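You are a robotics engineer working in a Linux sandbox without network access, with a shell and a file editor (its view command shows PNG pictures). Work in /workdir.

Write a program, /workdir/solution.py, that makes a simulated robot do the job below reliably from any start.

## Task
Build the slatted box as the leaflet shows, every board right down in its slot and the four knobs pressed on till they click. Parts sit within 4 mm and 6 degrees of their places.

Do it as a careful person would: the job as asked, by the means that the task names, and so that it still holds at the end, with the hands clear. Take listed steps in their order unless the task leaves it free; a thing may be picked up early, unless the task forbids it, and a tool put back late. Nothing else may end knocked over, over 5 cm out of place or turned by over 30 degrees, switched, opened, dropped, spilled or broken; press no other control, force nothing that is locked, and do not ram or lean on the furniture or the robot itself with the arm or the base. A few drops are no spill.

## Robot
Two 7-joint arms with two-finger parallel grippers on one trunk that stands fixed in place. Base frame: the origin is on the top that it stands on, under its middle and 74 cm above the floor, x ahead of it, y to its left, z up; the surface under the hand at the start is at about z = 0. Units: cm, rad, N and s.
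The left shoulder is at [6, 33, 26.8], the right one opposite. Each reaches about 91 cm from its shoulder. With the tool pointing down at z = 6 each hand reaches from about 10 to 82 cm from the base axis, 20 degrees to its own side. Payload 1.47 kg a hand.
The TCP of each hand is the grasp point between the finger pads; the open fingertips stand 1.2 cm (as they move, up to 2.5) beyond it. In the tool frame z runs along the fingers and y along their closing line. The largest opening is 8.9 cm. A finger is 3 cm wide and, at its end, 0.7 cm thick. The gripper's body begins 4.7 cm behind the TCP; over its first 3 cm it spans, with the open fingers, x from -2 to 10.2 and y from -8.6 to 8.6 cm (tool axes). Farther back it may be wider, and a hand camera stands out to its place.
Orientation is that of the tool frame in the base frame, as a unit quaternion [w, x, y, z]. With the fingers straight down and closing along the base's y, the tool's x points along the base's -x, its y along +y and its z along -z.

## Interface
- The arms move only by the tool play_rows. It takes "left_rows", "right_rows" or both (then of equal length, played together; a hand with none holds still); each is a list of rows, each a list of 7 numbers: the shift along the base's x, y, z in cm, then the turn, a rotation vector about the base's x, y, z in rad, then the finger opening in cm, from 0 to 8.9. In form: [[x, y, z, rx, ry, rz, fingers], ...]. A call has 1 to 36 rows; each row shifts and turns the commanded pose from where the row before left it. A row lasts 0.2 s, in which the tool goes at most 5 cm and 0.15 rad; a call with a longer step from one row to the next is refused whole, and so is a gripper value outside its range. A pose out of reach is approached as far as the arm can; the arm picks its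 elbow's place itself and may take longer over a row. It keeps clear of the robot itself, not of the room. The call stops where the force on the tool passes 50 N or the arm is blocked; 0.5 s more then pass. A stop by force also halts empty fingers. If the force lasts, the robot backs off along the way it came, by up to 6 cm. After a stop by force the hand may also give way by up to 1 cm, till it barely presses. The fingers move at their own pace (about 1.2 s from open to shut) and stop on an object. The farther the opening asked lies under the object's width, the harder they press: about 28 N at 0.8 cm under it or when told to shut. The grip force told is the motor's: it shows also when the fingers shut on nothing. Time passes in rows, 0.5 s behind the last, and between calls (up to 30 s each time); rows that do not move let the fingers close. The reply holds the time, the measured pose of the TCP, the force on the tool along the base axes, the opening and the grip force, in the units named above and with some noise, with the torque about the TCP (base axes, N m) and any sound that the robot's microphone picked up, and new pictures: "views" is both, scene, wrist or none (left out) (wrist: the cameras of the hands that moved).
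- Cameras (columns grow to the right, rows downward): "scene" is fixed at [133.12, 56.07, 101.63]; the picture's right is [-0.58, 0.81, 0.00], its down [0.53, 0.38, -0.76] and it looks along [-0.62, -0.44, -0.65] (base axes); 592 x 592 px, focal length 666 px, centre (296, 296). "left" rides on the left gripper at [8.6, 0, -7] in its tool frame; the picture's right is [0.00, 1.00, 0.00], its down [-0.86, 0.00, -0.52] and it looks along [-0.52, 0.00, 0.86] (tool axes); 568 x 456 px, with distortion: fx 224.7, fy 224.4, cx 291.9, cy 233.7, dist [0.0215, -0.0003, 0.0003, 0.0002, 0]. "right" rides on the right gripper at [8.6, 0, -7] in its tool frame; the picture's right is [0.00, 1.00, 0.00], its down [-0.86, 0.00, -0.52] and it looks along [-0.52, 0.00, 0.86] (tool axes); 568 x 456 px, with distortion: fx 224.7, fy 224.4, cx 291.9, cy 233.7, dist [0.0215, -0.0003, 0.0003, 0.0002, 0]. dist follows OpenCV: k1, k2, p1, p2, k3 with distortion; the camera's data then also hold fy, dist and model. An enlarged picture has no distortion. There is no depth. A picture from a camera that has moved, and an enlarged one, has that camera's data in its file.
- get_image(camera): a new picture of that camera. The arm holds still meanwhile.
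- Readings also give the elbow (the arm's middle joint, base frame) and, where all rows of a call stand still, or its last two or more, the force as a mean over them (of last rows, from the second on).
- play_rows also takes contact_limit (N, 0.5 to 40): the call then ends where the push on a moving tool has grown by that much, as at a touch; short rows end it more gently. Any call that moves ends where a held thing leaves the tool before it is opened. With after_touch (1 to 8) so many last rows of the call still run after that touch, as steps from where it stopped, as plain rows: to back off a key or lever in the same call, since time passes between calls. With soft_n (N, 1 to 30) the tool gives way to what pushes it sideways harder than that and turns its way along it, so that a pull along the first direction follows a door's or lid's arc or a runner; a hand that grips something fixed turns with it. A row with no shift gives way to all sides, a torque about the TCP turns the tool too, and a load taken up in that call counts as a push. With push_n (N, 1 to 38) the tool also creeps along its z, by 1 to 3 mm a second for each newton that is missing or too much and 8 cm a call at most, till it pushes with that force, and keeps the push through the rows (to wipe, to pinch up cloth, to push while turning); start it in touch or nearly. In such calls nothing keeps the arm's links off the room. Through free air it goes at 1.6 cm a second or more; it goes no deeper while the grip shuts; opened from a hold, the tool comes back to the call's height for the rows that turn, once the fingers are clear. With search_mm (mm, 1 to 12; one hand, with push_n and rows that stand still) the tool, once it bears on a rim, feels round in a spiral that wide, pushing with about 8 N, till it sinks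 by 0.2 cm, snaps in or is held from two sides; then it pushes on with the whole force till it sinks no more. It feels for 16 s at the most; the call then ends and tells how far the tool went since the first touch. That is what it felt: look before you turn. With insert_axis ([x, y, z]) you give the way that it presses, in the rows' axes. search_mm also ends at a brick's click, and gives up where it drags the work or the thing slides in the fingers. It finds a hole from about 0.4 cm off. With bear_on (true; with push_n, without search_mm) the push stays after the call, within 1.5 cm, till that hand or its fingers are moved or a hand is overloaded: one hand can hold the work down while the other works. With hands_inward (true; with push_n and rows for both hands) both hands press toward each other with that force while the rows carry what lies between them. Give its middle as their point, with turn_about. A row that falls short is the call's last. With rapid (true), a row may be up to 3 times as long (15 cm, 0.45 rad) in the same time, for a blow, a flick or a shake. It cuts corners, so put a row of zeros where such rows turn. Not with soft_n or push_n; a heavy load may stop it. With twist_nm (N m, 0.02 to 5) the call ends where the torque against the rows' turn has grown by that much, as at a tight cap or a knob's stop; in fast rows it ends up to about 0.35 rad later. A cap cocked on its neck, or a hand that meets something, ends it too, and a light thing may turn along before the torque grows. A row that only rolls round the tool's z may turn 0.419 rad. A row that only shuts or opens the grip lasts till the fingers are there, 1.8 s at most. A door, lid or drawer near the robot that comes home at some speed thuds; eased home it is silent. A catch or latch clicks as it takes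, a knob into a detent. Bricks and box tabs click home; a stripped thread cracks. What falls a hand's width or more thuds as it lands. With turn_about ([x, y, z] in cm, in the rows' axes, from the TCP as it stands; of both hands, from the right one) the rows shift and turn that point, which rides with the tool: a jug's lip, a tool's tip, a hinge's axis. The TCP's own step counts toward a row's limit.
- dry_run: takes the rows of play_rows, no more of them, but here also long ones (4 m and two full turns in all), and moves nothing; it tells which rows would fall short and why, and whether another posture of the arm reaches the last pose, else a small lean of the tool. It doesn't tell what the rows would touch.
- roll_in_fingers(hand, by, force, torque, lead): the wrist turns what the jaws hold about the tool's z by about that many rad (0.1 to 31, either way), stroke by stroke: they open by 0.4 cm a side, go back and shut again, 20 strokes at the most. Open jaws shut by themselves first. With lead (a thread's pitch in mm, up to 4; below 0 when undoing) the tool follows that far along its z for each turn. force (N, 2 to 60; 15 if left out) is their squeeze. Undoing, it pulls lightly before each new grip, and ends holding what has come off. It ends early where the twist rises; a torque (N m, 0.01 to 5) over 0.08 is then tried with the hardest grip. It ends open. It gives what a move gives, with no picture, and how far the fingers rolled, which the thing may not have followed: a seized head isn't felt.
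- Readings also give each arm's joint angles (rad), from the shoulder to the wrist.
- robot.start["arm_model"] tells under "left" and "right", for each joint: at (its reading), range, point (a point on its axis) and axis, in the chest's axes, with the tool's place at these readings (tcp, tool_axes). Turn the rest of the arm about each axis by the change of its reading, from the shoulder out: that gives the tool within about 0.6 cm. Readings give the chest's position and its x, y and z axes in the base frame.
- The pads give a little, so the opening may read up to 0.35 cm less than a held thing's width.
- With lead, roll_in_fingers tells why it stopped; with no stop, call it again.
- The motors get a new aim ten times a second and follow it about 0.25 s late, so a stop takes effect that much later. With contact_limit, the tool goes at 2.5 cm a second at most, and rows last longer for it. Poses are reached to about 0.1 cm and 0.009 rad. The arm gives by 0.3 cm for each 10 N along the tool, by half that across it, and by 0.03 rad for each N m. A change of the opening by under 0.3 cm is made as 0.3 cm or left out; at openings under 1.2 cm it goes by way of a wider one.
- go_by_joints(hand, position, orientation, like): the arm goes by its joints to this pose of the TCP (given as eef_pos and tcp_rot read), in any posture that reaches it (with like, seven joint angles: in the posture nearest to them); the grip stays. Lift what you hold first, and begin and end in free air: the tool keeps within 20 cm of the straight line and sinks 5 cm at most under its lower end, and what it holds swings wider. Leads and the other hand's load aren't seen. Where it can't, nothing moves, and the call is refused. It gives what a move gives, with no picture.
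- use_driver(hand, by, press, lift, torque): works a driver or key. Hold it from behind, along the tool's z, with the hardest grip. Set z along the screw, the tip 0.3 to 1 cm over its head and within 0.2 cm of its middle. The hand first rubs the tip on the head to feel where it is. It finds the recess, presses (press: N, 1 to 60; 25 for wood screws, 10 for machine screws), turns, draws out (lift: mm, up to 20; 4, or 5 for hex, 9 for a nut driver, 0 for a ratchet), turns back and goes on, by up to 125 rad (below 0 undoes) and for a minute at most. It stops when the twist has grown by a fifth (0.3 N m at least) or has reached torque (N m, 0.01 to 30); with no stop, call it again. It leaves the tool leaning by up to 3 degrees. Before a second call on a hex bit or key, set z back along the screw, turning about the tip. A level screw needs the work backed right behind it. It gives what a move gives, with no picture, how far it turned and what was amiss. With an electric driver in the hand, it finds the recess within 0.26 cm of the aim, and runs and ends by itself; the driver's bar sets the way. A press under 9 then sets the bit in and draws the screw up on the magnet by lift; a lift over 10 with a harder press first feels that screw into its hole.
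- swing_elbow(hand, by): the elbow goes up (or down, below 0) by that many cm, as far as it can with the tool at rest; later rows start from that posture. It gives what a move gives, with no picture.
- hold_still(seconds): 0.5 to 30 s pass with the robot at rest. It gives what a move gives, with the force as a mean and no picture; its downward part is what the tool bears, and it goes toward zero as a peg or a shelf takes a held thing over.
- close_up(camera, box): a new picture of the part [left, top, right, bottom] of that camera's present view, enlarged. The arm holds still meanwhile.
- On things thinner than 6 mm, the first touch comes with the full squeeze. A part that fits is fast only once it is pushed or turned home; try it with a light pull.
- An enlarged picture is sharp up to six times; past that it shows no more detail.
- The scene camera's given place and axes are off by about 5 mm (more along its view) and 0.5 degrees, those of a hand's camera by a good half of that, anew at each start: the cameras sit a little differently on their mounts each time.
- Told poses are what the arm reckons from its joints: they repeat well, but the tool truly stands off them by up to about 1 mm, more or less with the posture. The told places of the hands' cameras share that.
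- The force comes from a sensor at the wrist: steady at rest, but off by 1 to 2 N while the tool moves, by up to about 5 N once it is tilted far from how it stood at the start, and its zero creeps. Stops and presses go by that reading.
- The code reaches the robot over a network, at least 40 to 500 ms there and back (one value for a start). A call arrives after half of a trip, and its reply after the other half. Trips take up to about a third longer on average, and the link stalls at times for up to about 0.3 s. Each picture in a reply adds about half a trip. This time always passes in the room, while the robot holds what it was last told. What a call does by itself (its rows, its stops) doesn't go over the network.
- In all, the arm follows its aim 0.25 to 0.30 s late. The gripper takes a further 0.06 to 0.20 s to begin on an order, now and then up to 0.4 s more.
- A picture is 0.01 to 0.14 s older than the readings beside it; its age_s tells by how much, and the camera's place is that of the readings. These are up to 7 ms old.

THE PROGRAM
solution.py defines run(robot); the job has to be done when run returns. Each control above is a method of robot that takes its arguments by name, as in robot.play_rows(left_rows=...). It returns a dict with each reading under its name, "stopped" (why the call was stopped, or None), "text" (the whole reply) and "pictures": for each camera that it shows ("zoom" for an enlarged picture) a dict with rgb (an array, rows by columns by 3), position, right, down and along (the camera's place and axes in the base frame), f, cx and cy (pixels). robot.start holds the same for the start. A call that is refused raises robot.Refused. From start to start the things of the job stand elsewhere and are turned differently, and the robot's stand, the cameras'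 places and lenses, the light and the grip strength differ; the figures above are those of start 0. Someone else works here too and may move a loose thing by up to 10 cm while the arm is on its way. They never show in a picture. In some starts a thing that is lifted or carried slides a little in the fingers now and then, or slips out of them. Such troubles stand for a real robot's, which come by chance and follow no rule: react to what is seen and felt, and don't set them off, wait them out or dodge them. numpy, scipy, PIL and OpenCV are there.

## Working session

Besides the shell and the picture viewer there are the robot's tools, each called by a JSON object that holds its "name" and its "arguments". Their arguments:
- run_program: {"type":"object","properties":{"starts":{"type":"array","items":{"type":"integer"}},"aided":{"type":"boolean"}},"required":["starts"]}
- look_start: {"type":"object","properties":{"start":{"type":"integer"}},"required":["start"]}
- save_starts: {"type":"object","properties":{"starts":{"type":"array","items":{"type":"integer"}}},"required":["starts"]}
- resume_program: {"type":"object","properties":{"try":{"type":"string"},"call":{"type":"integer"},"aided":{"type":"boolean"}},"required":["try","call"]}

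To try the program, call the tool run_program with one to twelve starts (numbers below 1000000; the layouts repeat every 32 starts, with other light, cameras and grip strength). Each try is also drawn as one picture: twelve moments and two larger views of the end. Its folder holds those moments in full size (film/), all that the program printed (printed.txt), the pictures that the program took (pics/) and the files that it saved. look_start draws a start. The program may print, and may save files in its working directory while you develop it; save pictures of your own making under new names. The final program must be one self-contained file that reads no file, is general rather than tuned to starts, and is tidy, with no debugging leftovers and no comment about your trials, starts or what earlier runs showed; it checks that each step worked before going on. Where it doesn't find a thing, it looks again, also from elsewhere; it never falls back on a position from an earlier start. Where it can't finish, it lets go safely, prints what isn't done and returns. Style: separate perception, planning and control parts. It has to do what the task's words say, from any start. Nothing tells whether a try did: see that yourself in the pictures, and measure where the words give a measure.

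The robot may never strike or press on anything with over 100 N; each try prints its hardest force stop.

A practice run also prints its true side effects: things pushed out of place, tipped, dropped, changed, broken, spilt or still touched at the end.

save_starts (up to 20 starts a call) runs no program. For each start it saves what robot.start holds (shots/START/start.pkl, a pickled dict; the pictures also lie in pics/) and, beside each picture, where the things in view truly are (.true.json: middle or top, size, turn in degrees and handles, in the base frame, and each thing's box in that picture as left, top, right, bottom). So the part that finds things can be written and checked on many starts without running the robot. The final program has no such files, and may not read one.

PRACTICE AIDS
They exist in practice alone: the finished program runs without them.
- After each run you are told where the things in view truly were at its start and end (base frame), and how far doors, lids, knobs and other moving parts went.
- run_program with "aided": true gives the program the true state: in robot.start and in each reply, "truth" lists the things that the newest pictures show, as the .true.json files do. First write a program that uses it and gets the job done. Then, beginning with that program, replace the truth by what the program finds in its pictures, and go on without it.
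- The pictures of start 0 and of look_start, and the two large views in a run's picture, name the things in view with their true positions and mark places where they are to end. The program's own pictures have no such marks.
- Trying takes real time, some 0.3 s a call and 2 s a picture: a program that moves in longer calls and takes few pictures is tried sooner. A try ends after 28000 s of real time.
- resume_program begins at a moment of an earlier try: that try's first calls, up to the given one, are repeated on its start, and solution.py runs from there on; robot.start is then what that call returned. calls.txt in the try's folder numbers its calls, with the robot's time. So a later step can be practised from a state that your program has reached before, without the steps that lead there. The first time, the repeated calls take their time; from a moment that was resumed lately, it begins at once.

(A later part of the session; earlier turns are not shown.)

```bash
cd /workdir && cat src/d_planning.py
```

```text
# ======================================================================================================
# Planning: which hand takes which part to which seat, with what grasp and along what way
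# ======================================================================================================

SIDES = ("left", "right")
SHOULDERS = {"left": np.array([6, 33, 26.8]), "right": np.array([6, -33, 26.8])}
UPPER_ARM, FOREARM = 29.8, 35.1
ELBOW_CRANK = 0.178           # rad by which the elbow lies ahead of the upper arm's axis
STRETCH_RANGE = (13.0, 63.0)  # of the wrist from the shoulder
TWIST_LIMIT = 146.0           # of the hand against the arm
CARRY_HEIGHT = 24.5           # of the TCP: what it carries is clear of the box and the holders
KNOB_CARRY_HEIGHT = 18.0
HIGH_WAY = 40.0               # a height of the TCP that is clear of everything
TILTS = {0: 0.0, 10: 0.6, 20: 1.6, 30: 3.5, 38: 7.0, -10: 1.5, -20: 3.0, -30: 5.0}    # and what they cost
STOPOVER_COST = 7.0
SETBACK_COST = 6.0            # of trying again what has failed
MEETING_POINT = (48, 0, 27)   # where one hand passes a part to the other
FAR_LIMIT = 66.0              # nothing is dragged farther out than this, toward the table's edge
LEG_ROWS = 16                 # a way of more rows is split, so that the elbow can be raised in between


# Where a part that lies flat is taken across its edges: the middle between the fingers, and the width there.
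SLAT_RIMS = [((x, 0, 2.3), 4.0) for x in (-6, -3, 0, 3, 6)]
RIMS = {"post": [((0, 0, z), POST_WIDTH) for z in (2.9, 4.4, 6.5, 8.5)],
        "divider": [((x, 0, 5.2), 8.0) for x in (-4.9, 4.9)],
        "end board": [((x, 0, 2.8), 5.6) for x in (-0.7, 0.7)], "green slat": SLAT_RIMS, "cream slat": SLAT_RIMS}


def other_side(side):
    return SIDES[1 - SIDES.index(side)]


def bearing(side, position):
    return np.degrees(np.arctan2(*(np.asarray(position) - SHOULDERS[side])[[1, 0]]))


def twist(side, tool):
    return wrap(heading_of(tool) - bearing(side, tool[:3, 3]))


def wrist_of(side, tool):
    behind = tool[:3, 3] - 24.7 * tool[:3, 2]
    inward = SHOULDERS[side] - behind
    inward = inward - (inward @ tool[:3, 2]) * tool[:3, 2]
    return behind + 7.6 * inward / np.linalg.norm(inward)


def strain(side, tool):
    """How awkward a pose of the tool is for an arm; infinite out of its reach."""
    stretch = np.linalg.norm(wrist_of(side, tool) - SHOULDERS[side])
    turn = abs(twist(side, tool))
    if not STRETCH_RANGE[0] <= stretch <= STRETCH_RANGE[1] or turn > TWIST_LIMIT or tool[2, 2] > -0.55:
        return np.inf
    near_limits = 20 * max(stretch + 1.3 - STRETCH_RANGE[1], 0) + 2 * max(turn + 7 - TWIST_LIMIT, 0)
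    return (turn / 100) ** 2 + (max(stretch - 55, 0) / 5) ** 2 + near_limits


def top_elbow(side, tool):
    """Where the elbow is when it is as high as it can be."""
    shoulder, wrist = SHOULDERS[side], wrist_of(side, tool)
    stretch = np.linalg.norm(wrist - shoulder)
    along = (wrist - shoulder) / stretch
    up = np.array([0, 0, 1]) - along[2] * along
    out = (stretch ** 2 + UPPER_ARM ** 2 - FOREARM ** 2) / (2 * stretch)
    return shoulder + out * along + np.sqrt(max(UPPER_ARM ** 2 - out ** 2, 0)) * up / np.linalg.norm(up)


def arm_room(side, tool, points):
    """How much room points leave to an arm with its elbow up: enough from one on, none at zero.

    The shoulder's housing stands out to the arm's left; its rim is also taken as it stands when the elbow drifts.
    """
    shoulder, elbow, wrist = SHOULDERS[side], top_elbow(side, tool), wrist_of(side, tool)
    left = np.cross((0, 0, 1), wrist - shoulder)
    left /= np.linalg.norm(left)
    upper = Rotation.from_rotvec(-ELBOW_CRANK * left).apply(elbow - shoulder) / UPPER_ARM
    links = [*np.linspace(shoulder + 3.5 * left, shoulder + UPPER_ARM * upper, 14), *np.linspace(elbow, wrist, 10)[:-2]]
    rim = 3.5 * np.cross(left, upper) + 5.8 * left + 2.8 * upper
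    rims = [shoulder + apply(frame(yaw=drift), rim) for drift in (-15, 0, 15)]
    return min((cdist(points, links).min() - 5.0) / 2.5, (cdist(points, rims).min() - 2.6) / 1.2)


def crowding(side, tool, opening, obstacles, load=None):
    """What it costs that the arm, the hand or its load come close to things; infinite where they touch."""
    bodies = [Thing("hand", tool, [*hand_shape(opening), CAMERA_HOUSING])]
    if bodies[0].corners()[:, 2].min() < 0:
        return np.inf
    if load:
        bodies.append(Thing(load[0].kind, tool @ inverse(load[1].pose)))
    stands = [thing for thing in obstacles if thing.kind == "leaflet"]
    others = [thing for thing in obstacles if thing not in stands]
    room = min([arm_room(side, tool, stand.skin()) for stand in stands] + [1.0])
    for body in bodies:
        room = min(room, gap_between(body, stands) / 1.2, gap_between(body, others) / 0.25) if room > 0 else room
    return 30 * (1 - room) if room > 0 else np.inf


@dataclass(eq=False)
class Grasp:
    """A way to hold a part."""
    cost: float
    pose: np.ndarray          # of the tool, in the part's frame
    tilt: float               # of the tool, where the part is put down
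    width: float              # of the part between the fingers
    by_rims: bool = False     # with the fingertips right down on what the part lies on

    @property
    def opening(self):
        return round(min(self.width + 1.6, 8.9), 1) if self.width else 0


def grasps(kind):
    """The ways to hold a kind of part for putting it in its place."""
    for tilt, cost in TILTS.items():
        lowest = fingertip_drop(THICKNESS, tilt)
        if kind == "post":
            for heading in (0, 90, 180, 270):
                yield Grasp(cost, tool_pose((0, 0, 9.4), heading, tilt), tilt, POST_WIDTH)
                yield Grasp(cost + 0.5, tool_pose((0, 0, 10.2), heading, tilt), tilt, POST_WIDTH)
        elif kind == "knob":
            yield Grasp(cost, tool_pose((0, 0, lowest + 0.2), 0, tilt), tilt, KNOB_WIDTH)
        elif kind in ("divider", "end board"):
            yield Grasp(cost, tool_pose((0, 0, 8.2), 0, tilt), tilt, THICKNESS)
        else:
            for offset, extra in ((3.2, 0.0), (4.2, 0.4), (5.2, 1.0), (6.2, 2.0), (-3.2, 4.0)):
                yield Grasp(cost + extra, tool_pose((offset, 0, lowest + 2.25), 0, tilt), tilt, THICKNESS)
                yield Grasp(cost + extra + 0.5, tool_pose((offset, 0, lowest + 2.6), 0, tilt), tilt, THICKNESS)


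def slot_grasps(kind):
    """The ways to hold a kind of part for standing it in any slot."""
    for grasp, offset in itertools.product(grasps(kind), (0, -2, 2, -4, 4)):
        if offset == 0 or kind in ("divider", "end board"):
            yield replace(grasp, cost=grasp.cost + abs(offset) / 2, pose=shifted(grasp.pose, (offset, 0, 0)))


def rim_grasps(kind):
    """The ways to pick up a kind of part that lies flat."""
    for (middle, width), sense, tilt in itertools.product(RIMS[kind], (-90, 90), (0, 20, -20, 30)):
        if kind == "post":
            depth, squares = width / 2, [tool_pose(middle, heading, tilt=sense) for heading in (0, 90, 180, 270)]
        else:
            depth, squares = THICKNESS / 2, [tool_pose(middle, 0, roll=sense)]
        lowest = fingertip_drop(width, tilt)
        for square in squares:
            yield Grasp(2 * TILTS[tilt], square @ frame((0, 0, depth - lowest - 0.15), pitch=tilt), tilt, width, True)


def righting_grasps(knob):
    """The ways to pick up a fallen knob, each with the tilt that then brings it nearest to upright."""
    steepest, ground, waist = max(TILTS), knob.corners()[:, 2].min(), apply(knob.pose, (0, 0, 0.7))
    for heading, tilt in itertools.product(range(0, 360, 10), (0, 20, -20, steepest, -steepest)):
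        tool = tool_pose(waist, heading, tilt)
        depth = (ground + fingertip_drop(KNOB_WIDTH, tilt) + 0.2 - waist[2]) / tool[2, 2]
        held = inverse(knob.pose) @ tool @ frame((0, 0, depth))
        righting = np.clip(tilt_of(held), -steepest, steepest)
        if abs(roll_of(held)) < 6:
            yield Grasp(abs(tilt) / 20 + abs(tilt_of(held) - righting) / 3, held, righting, KNOB_WIDTH)


def carry_height(kind):
    return KNOB_CARRY_HEIGHT if kind == "knob" else CARRY_HEIGHT


def hover_over(kind, tool):
    """Where the tool comes down from to this pose: the steepest way between the fingers, to a knob along itself."""
    way = tool[:3, 2] if kind == "knob" and tool[2, 3] < 5 else (0, 0, 1) - tool[2, 1] * tool[:3, 1]
    return shifted(tool, way / way[2] * (carry_height(kind) - tool[2, 3])) if abs(way[2]) > 0.3 else tool


def best_turn(side, kind, grasp, pose, turns, obstacles):
    """The best of the turns of a part at this pose for the hand to come down on it: (cost, turn)."""
    tools = {turn: pose @ frame(yaw=turn) @ grasp.pose for turn in turns}
    ways = {turn: (tool, hover_over(kind, tool)) for turn, tool in tools.items()}
    best = (np.inf, 0)
    for effort, turn in sorted((max(strain(side, tool) for tool in way), turn) for turn, way in ways.items()):
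        cost = effort
        for tool in np.linspace(*ways[turn], 5):
            if cost < best[0]:
                cost = max(cost, effort + crowding(side, tool, grasp.opening, obstacles))
        best = min(best, (cost, turn))
    return best


@dataclass
class Handover:
    """The other hand's taking over of a part."""
    cost: float
    grasp: Grasp
    pose: np.ndarray          # of the part


@dataclass
class Transfer:
    """A hand's taking of a part to a seat; the part is first turned as its symmetry allows."""
    cost: float
    side: str
    part: Thing
    seat: Seat | None
    grasp: Grasp
    pick_turn: float
    handover: Handover | None = None


def best_transfer(things, parts, seat):
    """The easiest way to bring one of the parts to the seat with one hand; None if there is none."""
    best = None
    for side, grasp in itertools.product(SIDES, sorted(grasps(seat.kind), key=lambda way: way.cost)):
        cost = grasp.cost + SETBACK_COST * seat.setbacks.count((side, grasp.tilt))
        limit = best.cost if best else np.inf
        if cost < limit:
            others = [thing for thing in things if thing not in parts]
            cost += best_turn(side, seat.kind, grasp, seat.pose, seat.turns, others)[0]
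        for part in parts if cost < limit else ():
            others = [thing for thing in things if thing is not part]
            extra, turn = best_turn(side, part.kind, grasp, part.pose, SYMMETRY[part.kind], others)
            if cost + extra < limit:
                best, limit = Transfer(cost + extra, side, part, seat, grasp, turn), cost + extra
    return best


def bare_spots(things):
    """Places on the table with nothing near them, the roomiest first."""
    spots = np.array([(x, y, 0.0) for x in (36, 44, 52, 60) for y in range(-24, 25, 6)])
    rooms = cdist(spots[:, :2], np.vstack([thing.skin() for thing in things])[:, :2]).min(1)
    return [frame(spots[i]) for i in np.argsort(-rooms) if rooms[i] > 4.5]


def stopovers(things, kind, free_seats):
    """Where a part may be put down, to be taken on with another grasp or hand."""
    if kind == "knob":
        return [table_seat(spot) for spot in bare_spots(things)]
    return [replace(seat, turns=FITTING_TURNS[kind]) for seat in free_seats]


def occupants(seat, parts):
    return [part for part in parts if part.seat and np.linalg.norm(part.position - seat.pose[:3, 3]) < 1]


def plan_for_seat(things, parts, seat, other_seats):
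    """The first transfer on the way to filling the seat, and the cost of the whole way."""
    direct = best_transfer(things, parts, seat)
    best = (direct.cost if direct else np.inf, direct)
    if best[0] < STOPOVER_COST:
        return best
    for stop in stopovers(things, seat.kind, other_seats):
        waiting = Thing(seat.kind, stop.pose, seat=stop)
        second = best_transfer([*things, waiting], [waiting], seat)
        first = second and STOPOVER_COST + second.cost < best[0] and best_transfer(things, parts, stop)
        if first and STOPOVER_COST + first.cost + second.cost < best[0]:
            best = (STOPOVER_COST + first.cost + second.cost, first)
    return best


def next_transfer(things, parts, seats, free_seats):
    """What to do next to fill the seats with the parts: the hardest comes first, while others can be stopovers."""
    plans = [plan_for_seat(things, occupants(seat, parts) or parts, seat,
                           [other for other in free_seats if other is not seat])
             for seat in [seat for seat in seats if seat in free_seats] or seats]
    plans = [plan for plan in plans if plan[1]]
    return max(plans, key=lambda plan: plan[0])[1] if plans else None


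def best_handover(side, first, second):
    """The easiest pose for a hand to pass on a part: each hand comes down on it from its own side."""
    held = {side: first, other_side(side): second}
    left, right = (held[side].pose for side in SIDES)
    up, leftward = -unit(left[:3, 2] + right[:3, 2]), unit(right[:3, 2] - left[:3, 2])
    middle = np.eye(4)
    middle[:3] = np.column_stack([np.cross(leftward, up), leftward, up, (left + right)[:3, 3] / 2])
    poses = [frame(MEETING_POINT, yaw) @ inverse(middle) for yaw in range(-45, 46, 15)]
    return min((Handover(sum(strain(side, pose @ held[side].pose) for side in SIDES), second, pose) for pose in poses),
               key=lambda handover: handover.cost)


def hands_apart(first, second):
    """Whether two hands can hold a part at once, and the second can come up to it."""
    def hand(grasp, opening, back=0.0):
        return Thing("hand", grasp.pose @ frame((0, 0, -back)), [*hand_shape(opening), CAMERA_HOUSING])

    others = [hand(second, second.opening, back) for back in (0, 3, 6)]
    return gap_between(hand(first, first.opening), others) > 0.8


def pickups(things, part, ways, turns):
    """The transfers, still without a seat, in which a fallen part is taken in one of these ways, easiest first."""
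    others, transfers = [thing for thing in things if thing is not part], []
    for side, grasp in itertools.product(SIDES, ways):
        effort, turn = best_turn(side, part.kind, grasp, part.pose, turns, things if grasp.by_rims else others)
        if effort < np.inf:
            transfers.append(Transfer(effort + grasp.cost, side, part, None, grasp, turn))
    return sorted(transfers, key=lambda transfer: transfer.cost)


def rescue(things, part, seats):
    """The easiest way to stand a fallen part in one of the seats, with one hand or both; None if there is none."""
    kind, others = part.kind, [thing for thing in things if thing is not part]
    upright = sorted(slot_grasps(kind), key=lambda grasp: grasp.cost)

    @lru_cache(None)
    def easiest_seat(side, grasp):
        return min(((best_turn(side, kind, grasp, seat.pose, seat.turns, others)[0], seat) for seat in seats),
                   key=lambda choice: choice[0], default=(np.inf, None))

    best = None
    for pickup in pickups(things, part, [*upright, *rim_grasps(kind)], SYMMETRY[kind]):
        first = pickup.grasp
        for second in upright if first.by_rims else [first]:
            cost, limit, handover = pickup.cost, best.cost if best else np.inf, None
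            if first.by_rims and cost + STOPOVER_COST + second.cost < limit:
                handover = best_handover(pickup.side, first, second)
                cost += STOPOVER_COST + second.cost + handover.cost
            if cost < limit and (not first.by_rims or handover and hands_apart(first, second)):
                extra, seat = easiest_seat(other_side(pickup.side) if handover else pickup.side, second)
                if cost + extra < limit:
                    best = replace(pickup, cost=cost + extra, seat=seat, handover=handover)
    return best


def laying_down(things, part):
    """The easiest way to lay a fallen part in the open, in reach of both hands if it can be; None if there is none.

    A knob is laid as nearly upright as the hand's tilts can turn it.
    """
    kind, others = part.kind, [thing for thing in things if thing is not part]
    ways, turns = (righting_grasps(part), (0,)) if kind == "knob" else (rim_grasps(kind), SYMMETRY[kind])
    for pickup in pickups(things, part, ways, turns)[:20]:
        side, grasp = pickup.side, pickup.grasp
        laid = tool_pose((0, 0, fingertip_drop(grasp.width, grasp.tilt) + 0.2), 0, grasp.tilt) @ inverse(grasp.pose)
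        laid = shifted(laid, -Thing(kind, laid).middle * (1, 1, 0))
        poses = [spot @ frame(yaw=yaw) @ laid for spot in bare_spots(others)[:8] for yaw in range(0, 360, 30)]
        poses = [pose for pose in poses if gap_between(Thing(kind, pose), others) > 2]
        efforts = [best_turn(side, kind, grasp, pose, (0,), others)[0]
                   + min(best_turn(other_side(side), kind, grasp, pose, turns, others)[0], 10) for pose in poses]
        if min(efforts, default=np.inf) < np.inf:
            return replace(pickup, seat=Seat(kind, poses[np.argmin(efforts)], None, 0.0, (0,)))
    return None


def clear_shifts(part, others):
    """The ways to slide a part over the table without running into things, those that free it most first."""
    def slid(shift):
        return Thing(part.kind, shifted(part.pose, np.add(shift, (0, 0, 0.5))))

    skins, ways = np.vstack([thing.skin() for thing in others])[:, :2], []
    least_gap, farthest = min(gap_between(slid(0), others), 0), part.corners()[:, 0].max()
    for yaw in range(0, 360, 20):
        for distance in (1.5, 3, 4.5, 6, 7.5, 9):
            shift = apply(frame(yaw=yaw), (distance, 0, 0))
            if gap_between(slid(shift), others) < least_gap or shift[0] > max(FAR_LIMIT - farthest, 0.1):
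                break
            room = min(cdist(slid(shift).skin()[:, :2], skins).min(), 5)
            ways.append((room + distance / 10 - np.linalg.norm((part.middle + shift - MEETING_POINT)[:2]) / 4, shift))
    return [shift for _, shift in sorted(ways, key=lambda way: -way[0])]


def dragging(things, part):
    """How to drag a fallen part into the open with the shut fingertips: (side, tool on it, shift); None if it can't be."""
    others, above = [thing for thing in things if thing is not part], part.middle + (0, 0, 20)
    origin, down = apply(inverse(part.pose), above), -part.pose[2:3, :3]
    top = frame(above - (0, 0, min(solid.entry(origin, down)[0] for solid in part.solids)))
    for shift in clear_shifts(part, others)[:12]:
        best = (np.inf,)
        for side, tilt in itertools.product(SIDES, TILTS):
            tip = (-np.clip(tilt / 12, -1.3, 1.3), 0, fingertip_reach(0))
            touch = Grasp(TILTS[tilt], tool_pose((0, 0, 0.1), 0, tilt) @ frame(np.negative(tip)), tilt, 0)
            cost, turn = best_turn(side, part.kind, touch, top, range(0, 360, 30), others)
            tool = top @ frame(yaw=turn) @ touch.pose
            cost += touch.cost + max(strain(side, pose) + crowding(side, pose, 0, others)
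                                     for pose in np.linspace(tool, shifted(tool, shift), 4))
            if cost < best[0]:
                best = (cost, side, tool, shift)
        if best[0] < np.inf:
            return best[1:]
    return None


def sweep(side, start, goal, stride=3.5):
    """Poses from the start to the goal, eased at both ends; the hand turns the way its joint allows."""
    ends = np.array([[*tool[:3, 3], bearing(side, tool[:3, 3]) + twist(side, tool), tilt_of(tool), roll_of(tool)]
                     for tool in (start, goal)])
    change = ends[1] - ends[0]
    strides = max(np.linalg.norm(change[:3]) / stride, np.linalg.norm(change[3:]) / 7.5)
    speeds = np.array([min(k + 1, int(strides) + 3 - k, 2) for k in range(int(strides) + 3)], float)
    between = ends[0] + np.cumsum(speeds)[:-1, None] / speeds.sum() * change
    return [tool_pose(row[:3], *row[3:]) for row in between] + [goal]


def route(side, start, goal, opening, obstacles, load=None):
    """Stations between two poses at carrying height or above: straight, else round the leaflet's stand or over it."""
    def ahead(tool):
        return shifted(tool, (max(50 - tool[0, 3], 0), 0, 0))

    def cost_of(stations):
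        poses = [pose for leg in zip([start, *stations], stations) for pose in sweep(side, *leg)]
        return max(crowding(side, pose, opening, stands, load) for pose in poses[1:-1])

    stands = [thing for thing in obstacles if thing.kind == "leaflet"]
    best = (np.inf, [goal])
    for detour in ([], [ahead(goal)], [ahead(start)], [ahead(start), ahead(goal)],
                   [at_height(start, HIGH_WAY), at_height(goal, HIGH_WAY)]):
        if best[0] > 0:
            best = min(best, (cost_of([*detour, goal]), [*detour, goal]), key=lambda way: way[0])
    stations = []
    for leg in zip([start, *best[1]], best[1]):
        poses = sweep(side, *leg)
        stations += [poses[stretch[-1]] for stretch in np.array_split(range(len(poses)), 1 + len(poses) // LEG_ROWS)]
    return stations


def viewpoint(side, target, turn, height):
    """A pose of the tool in reach, turned so against the arm, from which its camera looks at the target."""
    tilt = 15.0
    heading = bearing(side, target) + turn
    offset = 6.5 - (height + 9 - target[2]) * np.tan(np.radians(31 - tilt))
    tool = shifted(tool_pose((*target[:2], height), heading, tilt), apply(frame(yaw=heading), (-offset, 0, 0)))
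    while np.linalg.norm(wrist_of(side, tool) - SHOULDERS[side]) > STRETCH_RANGE[1] - 3:
        tool = shifted(tool, apply(frame(yaw=bearing(side, tool[:3, 3])), (-1, 0, 0)))
    return tool


def own_side(side, x, y, z, heading=0.0, tilt=0.0):
    """A pose given for the left hand, mirrored for the right."""
    sign = 1 if side == "left" else -1
    return tool_pose((x, sign * y, z), sign * heading, tilt)


RESTS = {side: own_side(side, 36, 50, 32) for side in SIDES}
LOOKOUTS = [{side: own_side(side, *pose) for side in SIDES}
            for pose in ((54, 27, 36, 0, 5), (42, 44, 38, 0, 5), (62, 14, 33, 0, 15), (52, 30, 36, 90, 0))]
```

```bash
cd /workdir && cat src/e_control.py; cat edit.py build.py hook.py drop.py q1.py
```

```text
# ======================================================================================================
# Control
# ======================================================================================================

ROWS_PER_CALL = 36
USUAL_JOINTS = [0, -0.3, 0, 2.0, 0, 1.3, 0]      # rad: the arm ahead, the elbow up, the hand down


class Astray(Exception):
    """A part has left the fingers, has turned askew in them, or isn't where it was."""


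class Eye:
    """A camera, fixed or on a hand."""

    def __init__(self, robot, name):
        self.robot, self.name = robot, name
        self.camera = Camera(np.eye(4))
        self.lens = robot.start["pictures"][name]
        self.start_pose = View(self.camera, self.lens).told

    def look(self, pose, things, blockers):
        """A picture from this pose of the camera, enlarged as far as it still takes in the things."""
        size = np.array(self.lens["rgb"].shape[1::-1])
        low, high = np.zeros(2), size
        if things:
            local = apply(inverse(pose @ self.camera.mount), np.vstack([thing.skin() for thing in things]))
            local[:, 2] = np.maximum(local[:, 2], 1)
            slopes = np.vstack([(local[:, :2] + margin) / local[:, 2:] for margin in (-1.0, 1.0)])
            pixels = np.clip(self.lens["f"] * slopes + (self.lens["cx"], self.lens["cy"]), 0, size)
            half = size / 2 * max(np.max(np.ptp(pixels, axis=0) / size), 1 / 5)
            middle = np.clip((pixels.min(0) + pixels.max(0)) / 2, half, size - half)
            low, high = middle - half, middle + half
        reply = self.robot.close_up(camera=self.name, box=[int(round(value)) for value in (*low, *high)])
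        return View(self.camera, reply["pictures"]["zoom"], blockers)


class Arm:
    """One arm with its hand and camera: the last readings, and the moves that it makes."""

    def __init__(self, robot, side):
        self.robot, self.side = robot, side
        self.eye = Eye(robot, side)
        self.asked_opening = 8.9
        self.load = None          # the part in the fingers and how it is held
        self.clicks = 0           # how many have been heard
        self.take_in(robot.start)
        self.aim = self.tool      # the commanded pose, from which the next rows count
        self.eye_in_tool = inverse(self.tool) @ self.eye.start_pose

    def take_in(self, reply):
        w, x, y, z = reply[f"{self.side}_tcp_rot"]
        self.tool = frame(reply[f"{self.side}_eef_pos"])
        self.tool[:3, :3] = Rotation.from_quat([x, y, z, w]).as_matrix()
        self.opening = reply[f"{self.side}_opening"]
        self.elbow = np.array(reply[f"{self.side}_elbow"])
        self.joints = reply[f"{self.side}_joint angles"]
        self.clicks += "snap" in str(reply.get("heard"))
        if self.load:
            part, grasp = self.load
            part.pose = self.tool @ inverse(grasp.pose)
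            lost = "left the tool" in str(reply["stopped"]) or self.opening < 0.3
            if lost or not self.holds(grasp):
                self.load = None if lost else (part, replace(grasp, width=self.opening))
                self.aim = self.tool
                raise Astray

    def send(self, steps, **options):
        """Plays rows of shifts and turns; tells why they were stopped, if they were."""
        rows = np.round([[*step, self.asked_opening] for step in steps], 5).tolist()
        reply = self.robot.play_rows(**{f"{self.side}_rows": rows}, **options)
        self.take_in(reply)
        return reply["stopped"]

    def play(self, poses, **options):
        """Takes the tool through the poses; tells why it stopped, if it did."""
        for first in range(0, len(poses), ROWS_PER_CALL):
            batch = poses[first:first + ROWS_PER_CALL]
            stopped = self.send([step_between(*pair) for pair in zip([self.aim, *batch], batch)], **options)
            miss = step_between(batch[-1], self.tool)
            self.aim = self.tool if stopped or np.linalg.norm(miss) > 0.2 else stepped(batch[-1], 0.4 * miss)
            if stopped:
                return stopped
        return None

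    def glide(self, *goals, stride=2.0):
        stations = [self.aim, *goals]
        return self.play([pose for leg in zip(stations, goals) for pose in sweep(self.side, *leg, stride)])

    def untwist(self):
        """Rolls the hand to the middle of its joint's range."""
        turn = self.joints[6] * (1 if self.side == "right" else -1)
        self.play([stepped(self.aim, (0, 0, 0, 0, 0, turn * share)) for share in np.linspace(0, 1, 13)[1:]])

    def unflip(self):
        """Brings a wrist that has turned over, and would soon meet its joints' ends, back to the usual posture."""
        if abs(self.joints[4]) > 2.0:
            self.rise_to(HIGH_WAY)
            goal = own_side(self.side, 48, 33, HIGH_WAY + 4)
            orientation = np.roll(Rotation.from_matrix(goal[:3, :3]).as_quat(), 1)
            with suppress(self.robot.Refused):
                self.take_in(self.robot.go_by_joints(hand=self.side, position=goal[:3, 3].tolist(),
                                                     orientation=orientation.tolist(), like=USUAL_JOINTS))
            self.aim = self.tool

    def raise_elbow(self):
        """The elbow drifts as the arm moves; up, it keeps the arm off the leaflet's stand."""
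        if np.linalg.norm(self.elbow - top_elbow(self.side, self.tool)) > 4:
            self.take_in(self.robot.swing_elbow(hand=self.side, by=30))
            self.aim = self.tool

    def rise(self, height):
        self.glide(shifted(self.aim, (0, 0, height)))

    def rise_to(self, height):
        if self.aim[2, 3] < height - 0.2:
            self.glide(at_height(self.aim, height))

    def feel_along(self, shift, limit, stride=0.5):
        """Shifts the tool unless the push on it grows by the limit; True at such a touch."""
        count = int(np.linalg.norm(shift) / stride) + 1
        poses = [shifted(self.aim, np.multiply(shift, k / count)) for k in range(1, count + 1)]
        return bool(self.play(poses, contact_limit=limit))

    def settle(self, goal, points=((0, 0, 0),), tolerance=0.1):
        """Takes out what is left of the sideways error of these points of the tool frame, unless it is held up."""
        for _ in range(3):
            misses = apply(goal, points) - apply(self.tool, points)
            if np.linalg.norm(misses[:, :2], axis=1).max() <= tolerance or np.abs(misses[:, 2]).max() > 0.5:
                break
            self.play([goal])

    def press(self, forces):
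        """Presses down with these forces in turn till it clicks, and eases off: the tool's pose at the last force.

        The arm gives sideways under the load, which is steered against.
        """
        start, clicks = self.tool, self.clicks
        for force in forces:
            drift = (self.tool - start)[:2, 3]
            self.send([(*(-drift / 4), 0, 0, 0, 0)] * 6, push_n=force, insert_axis=[0, 0, -1])
            if self.clicks > clicks:
                break
        pressed = self.tool
        self.send([(0, 0, 1, 0, 0, 0)] * (2 + force // 10))
        self.aim = self.tool
        return pressed

    def drag(self, shift):
        """Shifts the tool while it bears lightly on what is under it."""
        self.send([(*shift / ROWS_PER_CALL, 0, 0, 0)] * ROWS_PER_CALL, push_n=5, insert_axis=[0, 0, -1])
        self.aim = self.tool

    def grip(self, opening):
        self.asked_opening = opening
        self.play([self.aim])

    def release(self):
        grasp, self.load = self.load[1], None
        self.grip(grasp.opening)

    def holds(self, grasp):
        return abs(self.opening - grasp.width) < 0.3

    def look(self, things=(), blockers=()):
        hand = Thing("hand", self.tool, hand_shape(round(self.opening, 1)))
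        return self.eye.look(self.tool @ self.eye_in_tool, things, [hand, *blockers])

    def body(self):
        """The hand and the links, as they may hide things from another camera."""
        joints = [SHOULDERS[self.side], self.elbow, wrist_of(self.side, self.tool)]
        ball = 6.5 * np.vstack([np.eye(3), -np.eye(3)])
        links = [Solid(np.vstack([first + ball, second + ball]), "hand") for first, second in zip(joints, joints[1:])]
        return [Thing("hand", self.tool, [*hand_shape(round(self.opening, 1)), CAMERA_HOUSING]),
                Thing("links", frame(), links)]
def sub(path, old, new):
    s = open(path).read()
    assert s.count(old) == 1, (path, s.count(old), old)
    open(path, 'w').write(s.replace(old, new))
def between(path, start, end, new):
    s = open(path).read()
    a = s.index(start); b = s.index(end, a) if end else len(s)
    open(path, 'w').write(s[:a] + new + s[b:])
A, B, C, D, E, F = ('src/%s.py' % n for n in ('a_geometry', 'b_kit', 'c_perception', 'd_planning', 'e_control', 'f_job'))
import glob,sys
src=''.join(open(f).read() for f in sorted(glob.glob('/workdir/src/[a-y]_*.py')))
open('/workdir/core.py','w').write(src)
extra=''.join('\n\n'+open(f).read() for f in sys.argv[1:] if f!='-')
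if len(sys.argv)>1: open('/workdir/solution.py','w').write(src+extra)
# ---- development hook (not part of the final program)
import pickle as _pk, time as _time, traceback as _tb, zlib as _zl
_LOG = open('log.txt', 'w'); _CALLS = []; _STATE = {'truth': [], 'n': 0}
def _log(*a):
    print(*a, file=_LOG, flush=True)
def _r(a, n=2): return np.round(np.asarray(a, float), n).tolist()
_NAMES = {'floor': 'mortised floor board', 'post': 'corner post', 'green slat': 'side slat', 'cream slat': 'side slat', 'end board': 'end board', 'divider': 'divider board', 'knob': 'post knob'}
_HT = {'floor': 1.8, 'post': 11.5, 'green slat': 4.6, 'cream slat': 4.6, 'end board': 9.2, 'divider': 9.2, 'knob': 2.3}
def _err(t):
    c = [q for q in _STATE['truth'] if q['name'] == _NAMES.get(t.kind)]
    if not c: return ''
    mid = apply(t.pose, (0, 0, _HT[t.kind] / 2))
    q = min(c, key=lambda q: np.linalg.norm(np.array(q['centre']) - mid))
    e = (mid - q['centre']) @ t.pose[:3, :3]
    return ' ERR(own axes) %s yaw %.1f tilt %s/%.1f' % (_r(e), wrap(2 * (yaw_of(t.pose) - q['yaw'])) / 2 if t.kind != 'knob' else 0, q['tilt'], lean_of(t.pose))
class _Spy:
    def __init__(s, robot): s._r = robot; s.start = robot.start; s.Refused = robot.Refused
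    def __getattr__(s, name):
        f = getattr(s._r, name)
        def call(**kw):
            rep = f(**kw); _STATE['n'] += 1
            if rep.get('pictures') and 'truth' in rep: _STATE['truth'] = rep['truth'] + (_STATE['truth'] if kw.get('camera') == 'scene' else [])
            keep = dict(rep); keep['pictures'] = {k: dict(v, rgb=cv2.imencode('.png', v['rgb'])[1]) for k, v in rep.get('pictures', {}).items()}
            _CALLS.append((name, kw, keep))
            if 'truth' in rep and rep.get('pictures'):
                for q in rep['truth']:
                    if q['tilt'] > 12 and q['name'] != 'leaflet' and not _STATE.get('drops'): _log('TILTED #%d' % _STATE['n'], q['name'], q['centre'], q['yaw'], q['tilt'])
            side = 'left' if 'left_rows' in kw or kw.get('hand') == 'left' else 'right'
            if side + '_eef_pos' in rep:
                rows = np.array(kw.get(side + '_rows', [[0] * 7]))
                extra = [l for l in rep['text'].split('\n') if not l.startswith(('t:', 'left_', 'right_', 'chest', 'left joints', 'right joints', 'truth', 'TRUTH'))]
                _log(' #%d t=%.1f %s %dx%s g%.1f %s -> %s F%s T%s op %.2f/%.0f el%s %s' % (_STATE['n'], rep['t'], side[0], len(rows), _r(rows[:, :3].sum(0)), rows[-1, 6], {k: v for k, v in kw.items() if 'rows' not in k} or '', rep[side + '_eef_pos'], rep[side + '_wrist_force'], rep[side + '_torque'], rep[side + '_opening'], rep[side + '_finger_force'], _r(rep[side + '_elbow'], 0), ' | '.join(extra)[:400].replace("the force on the tool changed by as much as was asked; the commanded pose now lies on the row's line, as far along as the tool got", 'TOUCH')))
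                for l in extra:
                    if 'as much as was asked' not in l and l != 'heard: snap' and not (name == 'swing_elbow' and 'out of reach' in l): _log('EVENT #%d t=%.0f %s %s' % (_STATE['n'], rep['t'], rep[side + '_eef_pos'], l[:150]))
            else: _log(' #%d %s %s' % (_STATE['n'], name, kw))
            return rep
        return call
_fit0, _loc0, _agr0, _nt0, _gt0 = fit, locate, agreement, next_transfer, groove_turn
def fit(views, things, scene, spread, reach=1.0, pivot=None, calibrate=False):
    before = things[0].pose.copy(); _fit0(views, things, scene, spread, reach, pivot, calibrate)
    if spread is FIXED:
        _log('   align', _r(views[0].camera.mount[:3, 3]), _r(np.degrees(step_between(np.eye(4), views[0].camera.mount)[3:])), round(float(_agr0(views, things, scene)), 2))
    elif not _STATE.get('quiet'):
        ref = before if pivot is None else pivot
        d = inverse(ref) @ things[0].pose @ inverse(before) @ ref
        due, met = outline_met(views, things, scene)
        _log('   fit %s(%d)%s moved %s rot %s met %.0f/%.0f=%.2f at %s %.1f%s' % (things[0].kind, len(things), ' in hand' if pivot is not None else '', _r(d[:3, 3]), _r(np.degrees(step_between(np.eye(4), d)[3:])), met, due, met / max(due, 1e-6), _r(things[0].position), yaw_of(things[0].pose), _err(things[0])), *([[_r(outline_met([v], things, scene), 0) for v in views]] if len(views) == 2 else []))
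        if calibrate: _log('   mount', _r(views[0].camera.mount[:3, 3]), _r(np.degrees(step_between(np.eye(4), views[0].camera.mount)[3:])), [round(float(_agr0([v], things, scene)), 2) for v in views])
def locate(views, things, others, count=4):
    res = _loc0(views, things, others, count)
    _log('   locate', things[0].kind, [(round(float(a), 2), _r(p[:2, 3], 1), round(yaw_of(p))) for a, p in res[:6]]); return res
def next_transfer(*a):
    t = _nt0(*a)
    if t: _log('PLAN %s %s %s -> %s tilt %.0f grasp %s cost %.1f' % (t.side, t.part.kind, _r(t.part.position, 1), _r(t.seat.pose[:3, 3], 1), tilt_of(t.grasp.pose), _r(t.grasp.pose[:3, 3], 1), t.cost))
    return t
def groove_turn(view, post, scene):
    r = _gt0(view, post, scene)
    c = [q for q in _STATE['truth'] if q['name'] == 'corner post' and np.linalg.norm(np.array(q['centre'][:2]) - post.position[:2]) < 2]
    _log('   grooves', r, 'yaw', None if r is None else round(wrap(yaw_of(post.pose) + r)), 'truth', [q['yaw'] for q in c]); return r
def _wrap(cls, name, when=lambda r: True):
    f = getattr(cls, name)
    def g(self, *a, **k):
        r = f(self, *a, **k)
        if when(r): _log('%s #%d %s %s -> %s' % ('NOTE' if name == 'misfit' and r < 0.3 or name == 'press_down' and a[1].kind == 'knob' else 'EVENT', _STATE['n'], name, [getattr(x, 'kind', '') for x in a], round(float(r), 2) if isinstance(r, float) else r))
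        return r
    setattr(cls, name, g)
for _n in ('insert', 'put', 'confirm'): _wrap(Builder, _n, lambda r: not r)
for _n in ('search', 'search_knobs', 'press_down'): _wrap(Builder, _n)
for _n in ('track', 'calibrate', 'align'): _wrap(Scene, _n, lambda r: not r)
_wrap(Scene, 'misfit')
_ranked0, _rescue0, _ff0 = ranked, rescue, Scene.find_fallen
def ranked(views, things, others, poses, spread):
    q = _STATE.get('quiet'); _STATE['quiet'] = True; res = _ranked0(views, things, others, poses, spread); _STATE['quiet'] = q
    if spread is FALLEN: _log('   ranked', [(round(float(a), 2), _r(apply(p, (0, 0, things[0].height / 2)), 1), _r(p[:3, 2], 1)) for a, p in res[:4]])
    return res
def rescue(*a):
    t0 = _time.process_time(); t = _rescue0(*a)
    _log('EVENT rescue', t and '%s %s rims %s tilt %.0f roll %.0f grasp %s -> %s %s cost %.1f' % (t.side, t.part.kind, t.grasp.by_rims, tilt_of(t.part.pose @ frame(yaw=t.pick_turn) @ t.grasp.pose), roll_of(t.part.pose @ frame(yaw=t.pick_turn) @ t.grasp.pose), _r(t.grasp.pose[:3, 3], 1), t.handover and (_r(t.handover.grasp.pose[:3, 3], 1), round(tilt_of(t.handover.grasp.pose))), _r(t.seat.pose[:3, 3], 0), t.cost), '%.0fs' % (_time.process_time() - t0))
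    return t
def _ff(self, views, part, share):
    pack = lambda t: (t.kind, t.pose, t.solids is PLAIN_POST)
    _pk.dump(dict(views=[dict(rgb=cv2.imencode('.png', v.rgb.astype(np.uint8))[1], focal=v.focal, centre=v.centre, told=v.told, mount=v.camera.mount, cast=v.camera.cast, blockers=[(b.pose, [s.corners for s in b.solids]) for b in v.blockers]) for v in views], others=[pack(t) for t in self.things if t is not part], part=pack(part), truth=_STATE['truth']), open('hunt%03d.pkl' % _STATE['n'], 'wb'))
    t0 = _time.process_time(); r = _ff0(self, views, part, share)
    _log('EVENT #%d find_fallen %s -> %s %s lean %.0f %s %.0fs' % (_STATE['n'], part.kind, r, _r(part.middle, 1), lean_of(part.pose), _err(part), _time.process_time() - t0)); return r
Scene.find_fallen = _ff
_wrap(Scene, 'find_seated', lambda r: r)
_wrap(Scene, 'refit', lambda r: not r)
_wrap(Builder, 'seize', lambda r: not r)
_wrap(Builder, "shows_seated")
_uf0 = Arm.unflip
def _uf(self):
    if abs(self.joints[4]) > 2.0: _log("EVENT unflip", self.joints); _uf0(self); _log("EVENT unflipped", self.joints)
Arm.unflip = _uf
_righting0, _dragging0 = laying_down, dragging
def laying_down(things, knob):
    t = _righting0(things, knob)
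    _log('EVENT righting', t and '%s lean %.0f grasp tilt %d world tilt %.0f -> %s lean %.0f cost %.1f' % (t.side, lean_of(knob.pose), t.grasp.tilt, tilt_of(knob.pose @ t.grasp.pose), _r(t.seat.pose[:3, 3], 0), lean_of(t.seat.pose), t.cost)); return t
def dragging(things, part):
    w = _dragging0(things, part)
    _log('EVENT dragging', part.kind, w and (w[0], _r(w[1][:3, 3], 1), round(tilt_of(w[1])), _r(w[2], 1))); return w
_lower0 = Builder.lower
def _lower(self, arm, seat, goal, limit):
    r = _lower0(self, arm, seat, goal, limit)
    if abs(r) > 0.4: _log('EVENT #%d lower %s short %.2f' % (_STATE['n'], seat.kind, r))
    return r
Builder.lower = _lower
_run0 = run
def run(robot):
    t0 = _time.time()
    try: _run0(_Spy(robot))
    except Exception: _log(_tb.format_exc()); print(_tb.format_exc()[-600:])
    finally:
        if not _STATE.get('replay'): _pk.dump((robot.start, _CALLS), open('calls.pkl', 'wb'))
        print('calls', len(_CALLS), 'real', round(_time.time() - t0), 'cpu', round(_time.process_time()))
# ---- development: lets parts fall on purpose, to practise the recovery
def _drop(self, arm, goal, rng):
    poses = sweep(arm.side, arm.aim, goal, 3.5); k = int(rng.integers(1, len(poses) + 1))
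    poses = poses[:k + 3] + [poses[:k + 3][-1]] * 3
    rows = [[*step_between(a, b), 0.0 if i < k else 5.0] for i, (a, b) in enumerate(zip([arm.aim, *poses], poses))]
    arm.asked_opening = 5.0
    _log('EVENT DROP', arm.load[0].kind, _r(poses[k][:3, 3], 0))
    arm.take_in(arm.robot.play_rows(**{arm.side + '_rows': np.round(rows, 5).tolist()}))
_take0, _carry0 = Builder.take, Builder.carry_out
def _carry(self, transfer):
    _STATE['transfer'] = transfer; return _carry0(self, transfer)
def _take(self, arm, part, grasp):
    seated = part.seat; _take0(self, arm, part, grasp); t = _STATE['transfer']
    if seated and _STATE['drops'].get(part.kind, 0) > 0:
        _STATE['drops'][part.kind] -= 1
        if _STATE['drops'][part.kind] == 0:
            turn = best_turn(arm.side, part.kind, grasp, t.seat.pose, t.seat.turns, self.scene.apart_from([part]))[1]
            _drop(self, arm, hover_over(part.kind, t.seat.pose @ frame(yaw=turn) @ grasp.pose), _STATE['rng'])
Builder.take, Builder.carry_out = _take, _carry
_STATE['drops'] = {'none': 0}
_run1 = _run0
def _quick(robot):
    _STATE['rng'] = rng = np.random.default_rng(int(robot.start['pictures']['scene']['rgb'].sum()))
    b = Builder(robot); b.prepare()
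    for kind in KINDS(rng):
        _STATE['drops'] = {kind: 1}
        try:
            for _ in range(10):
                fallen = [p for p in b.scene.of_kind(kind) if not p.seat]
                if not fallen and not _STATE['drops'][kind]: _log('EVENT OK', kind); print('OK', kind); break
                t = b.plan(kind)
                if t: b.carry_out(t)
                elif not any(b.drag_clear(p) for p in fallen): raise Stuck('no plan')
            else: raise Stuck('too many')
        except Stuck as e:
            _log('EVENT FAIL', kind, e); print('FAIL', kind, e); b.withdraw()
def _full(robot):
    _STATE['rng'] = rng = np.random.default_rng(int(robot.start['pictures']['scene']['rgb'].sum()))
    _STATE['drops'] = {k: int(rng.integers(1, 1 + len(p))) for k, _, p in STEPS if k in KINDS(np.random.default_rng(int(rng.bit_generator.seed_seq.entropy)))}
    _run1(robot)
KINDS = lambda rng: [['post', 'divider', 'end board', 'green slat', 'cream slat', 'knob'][rng.integers(6)]]
_run0 = _full
```

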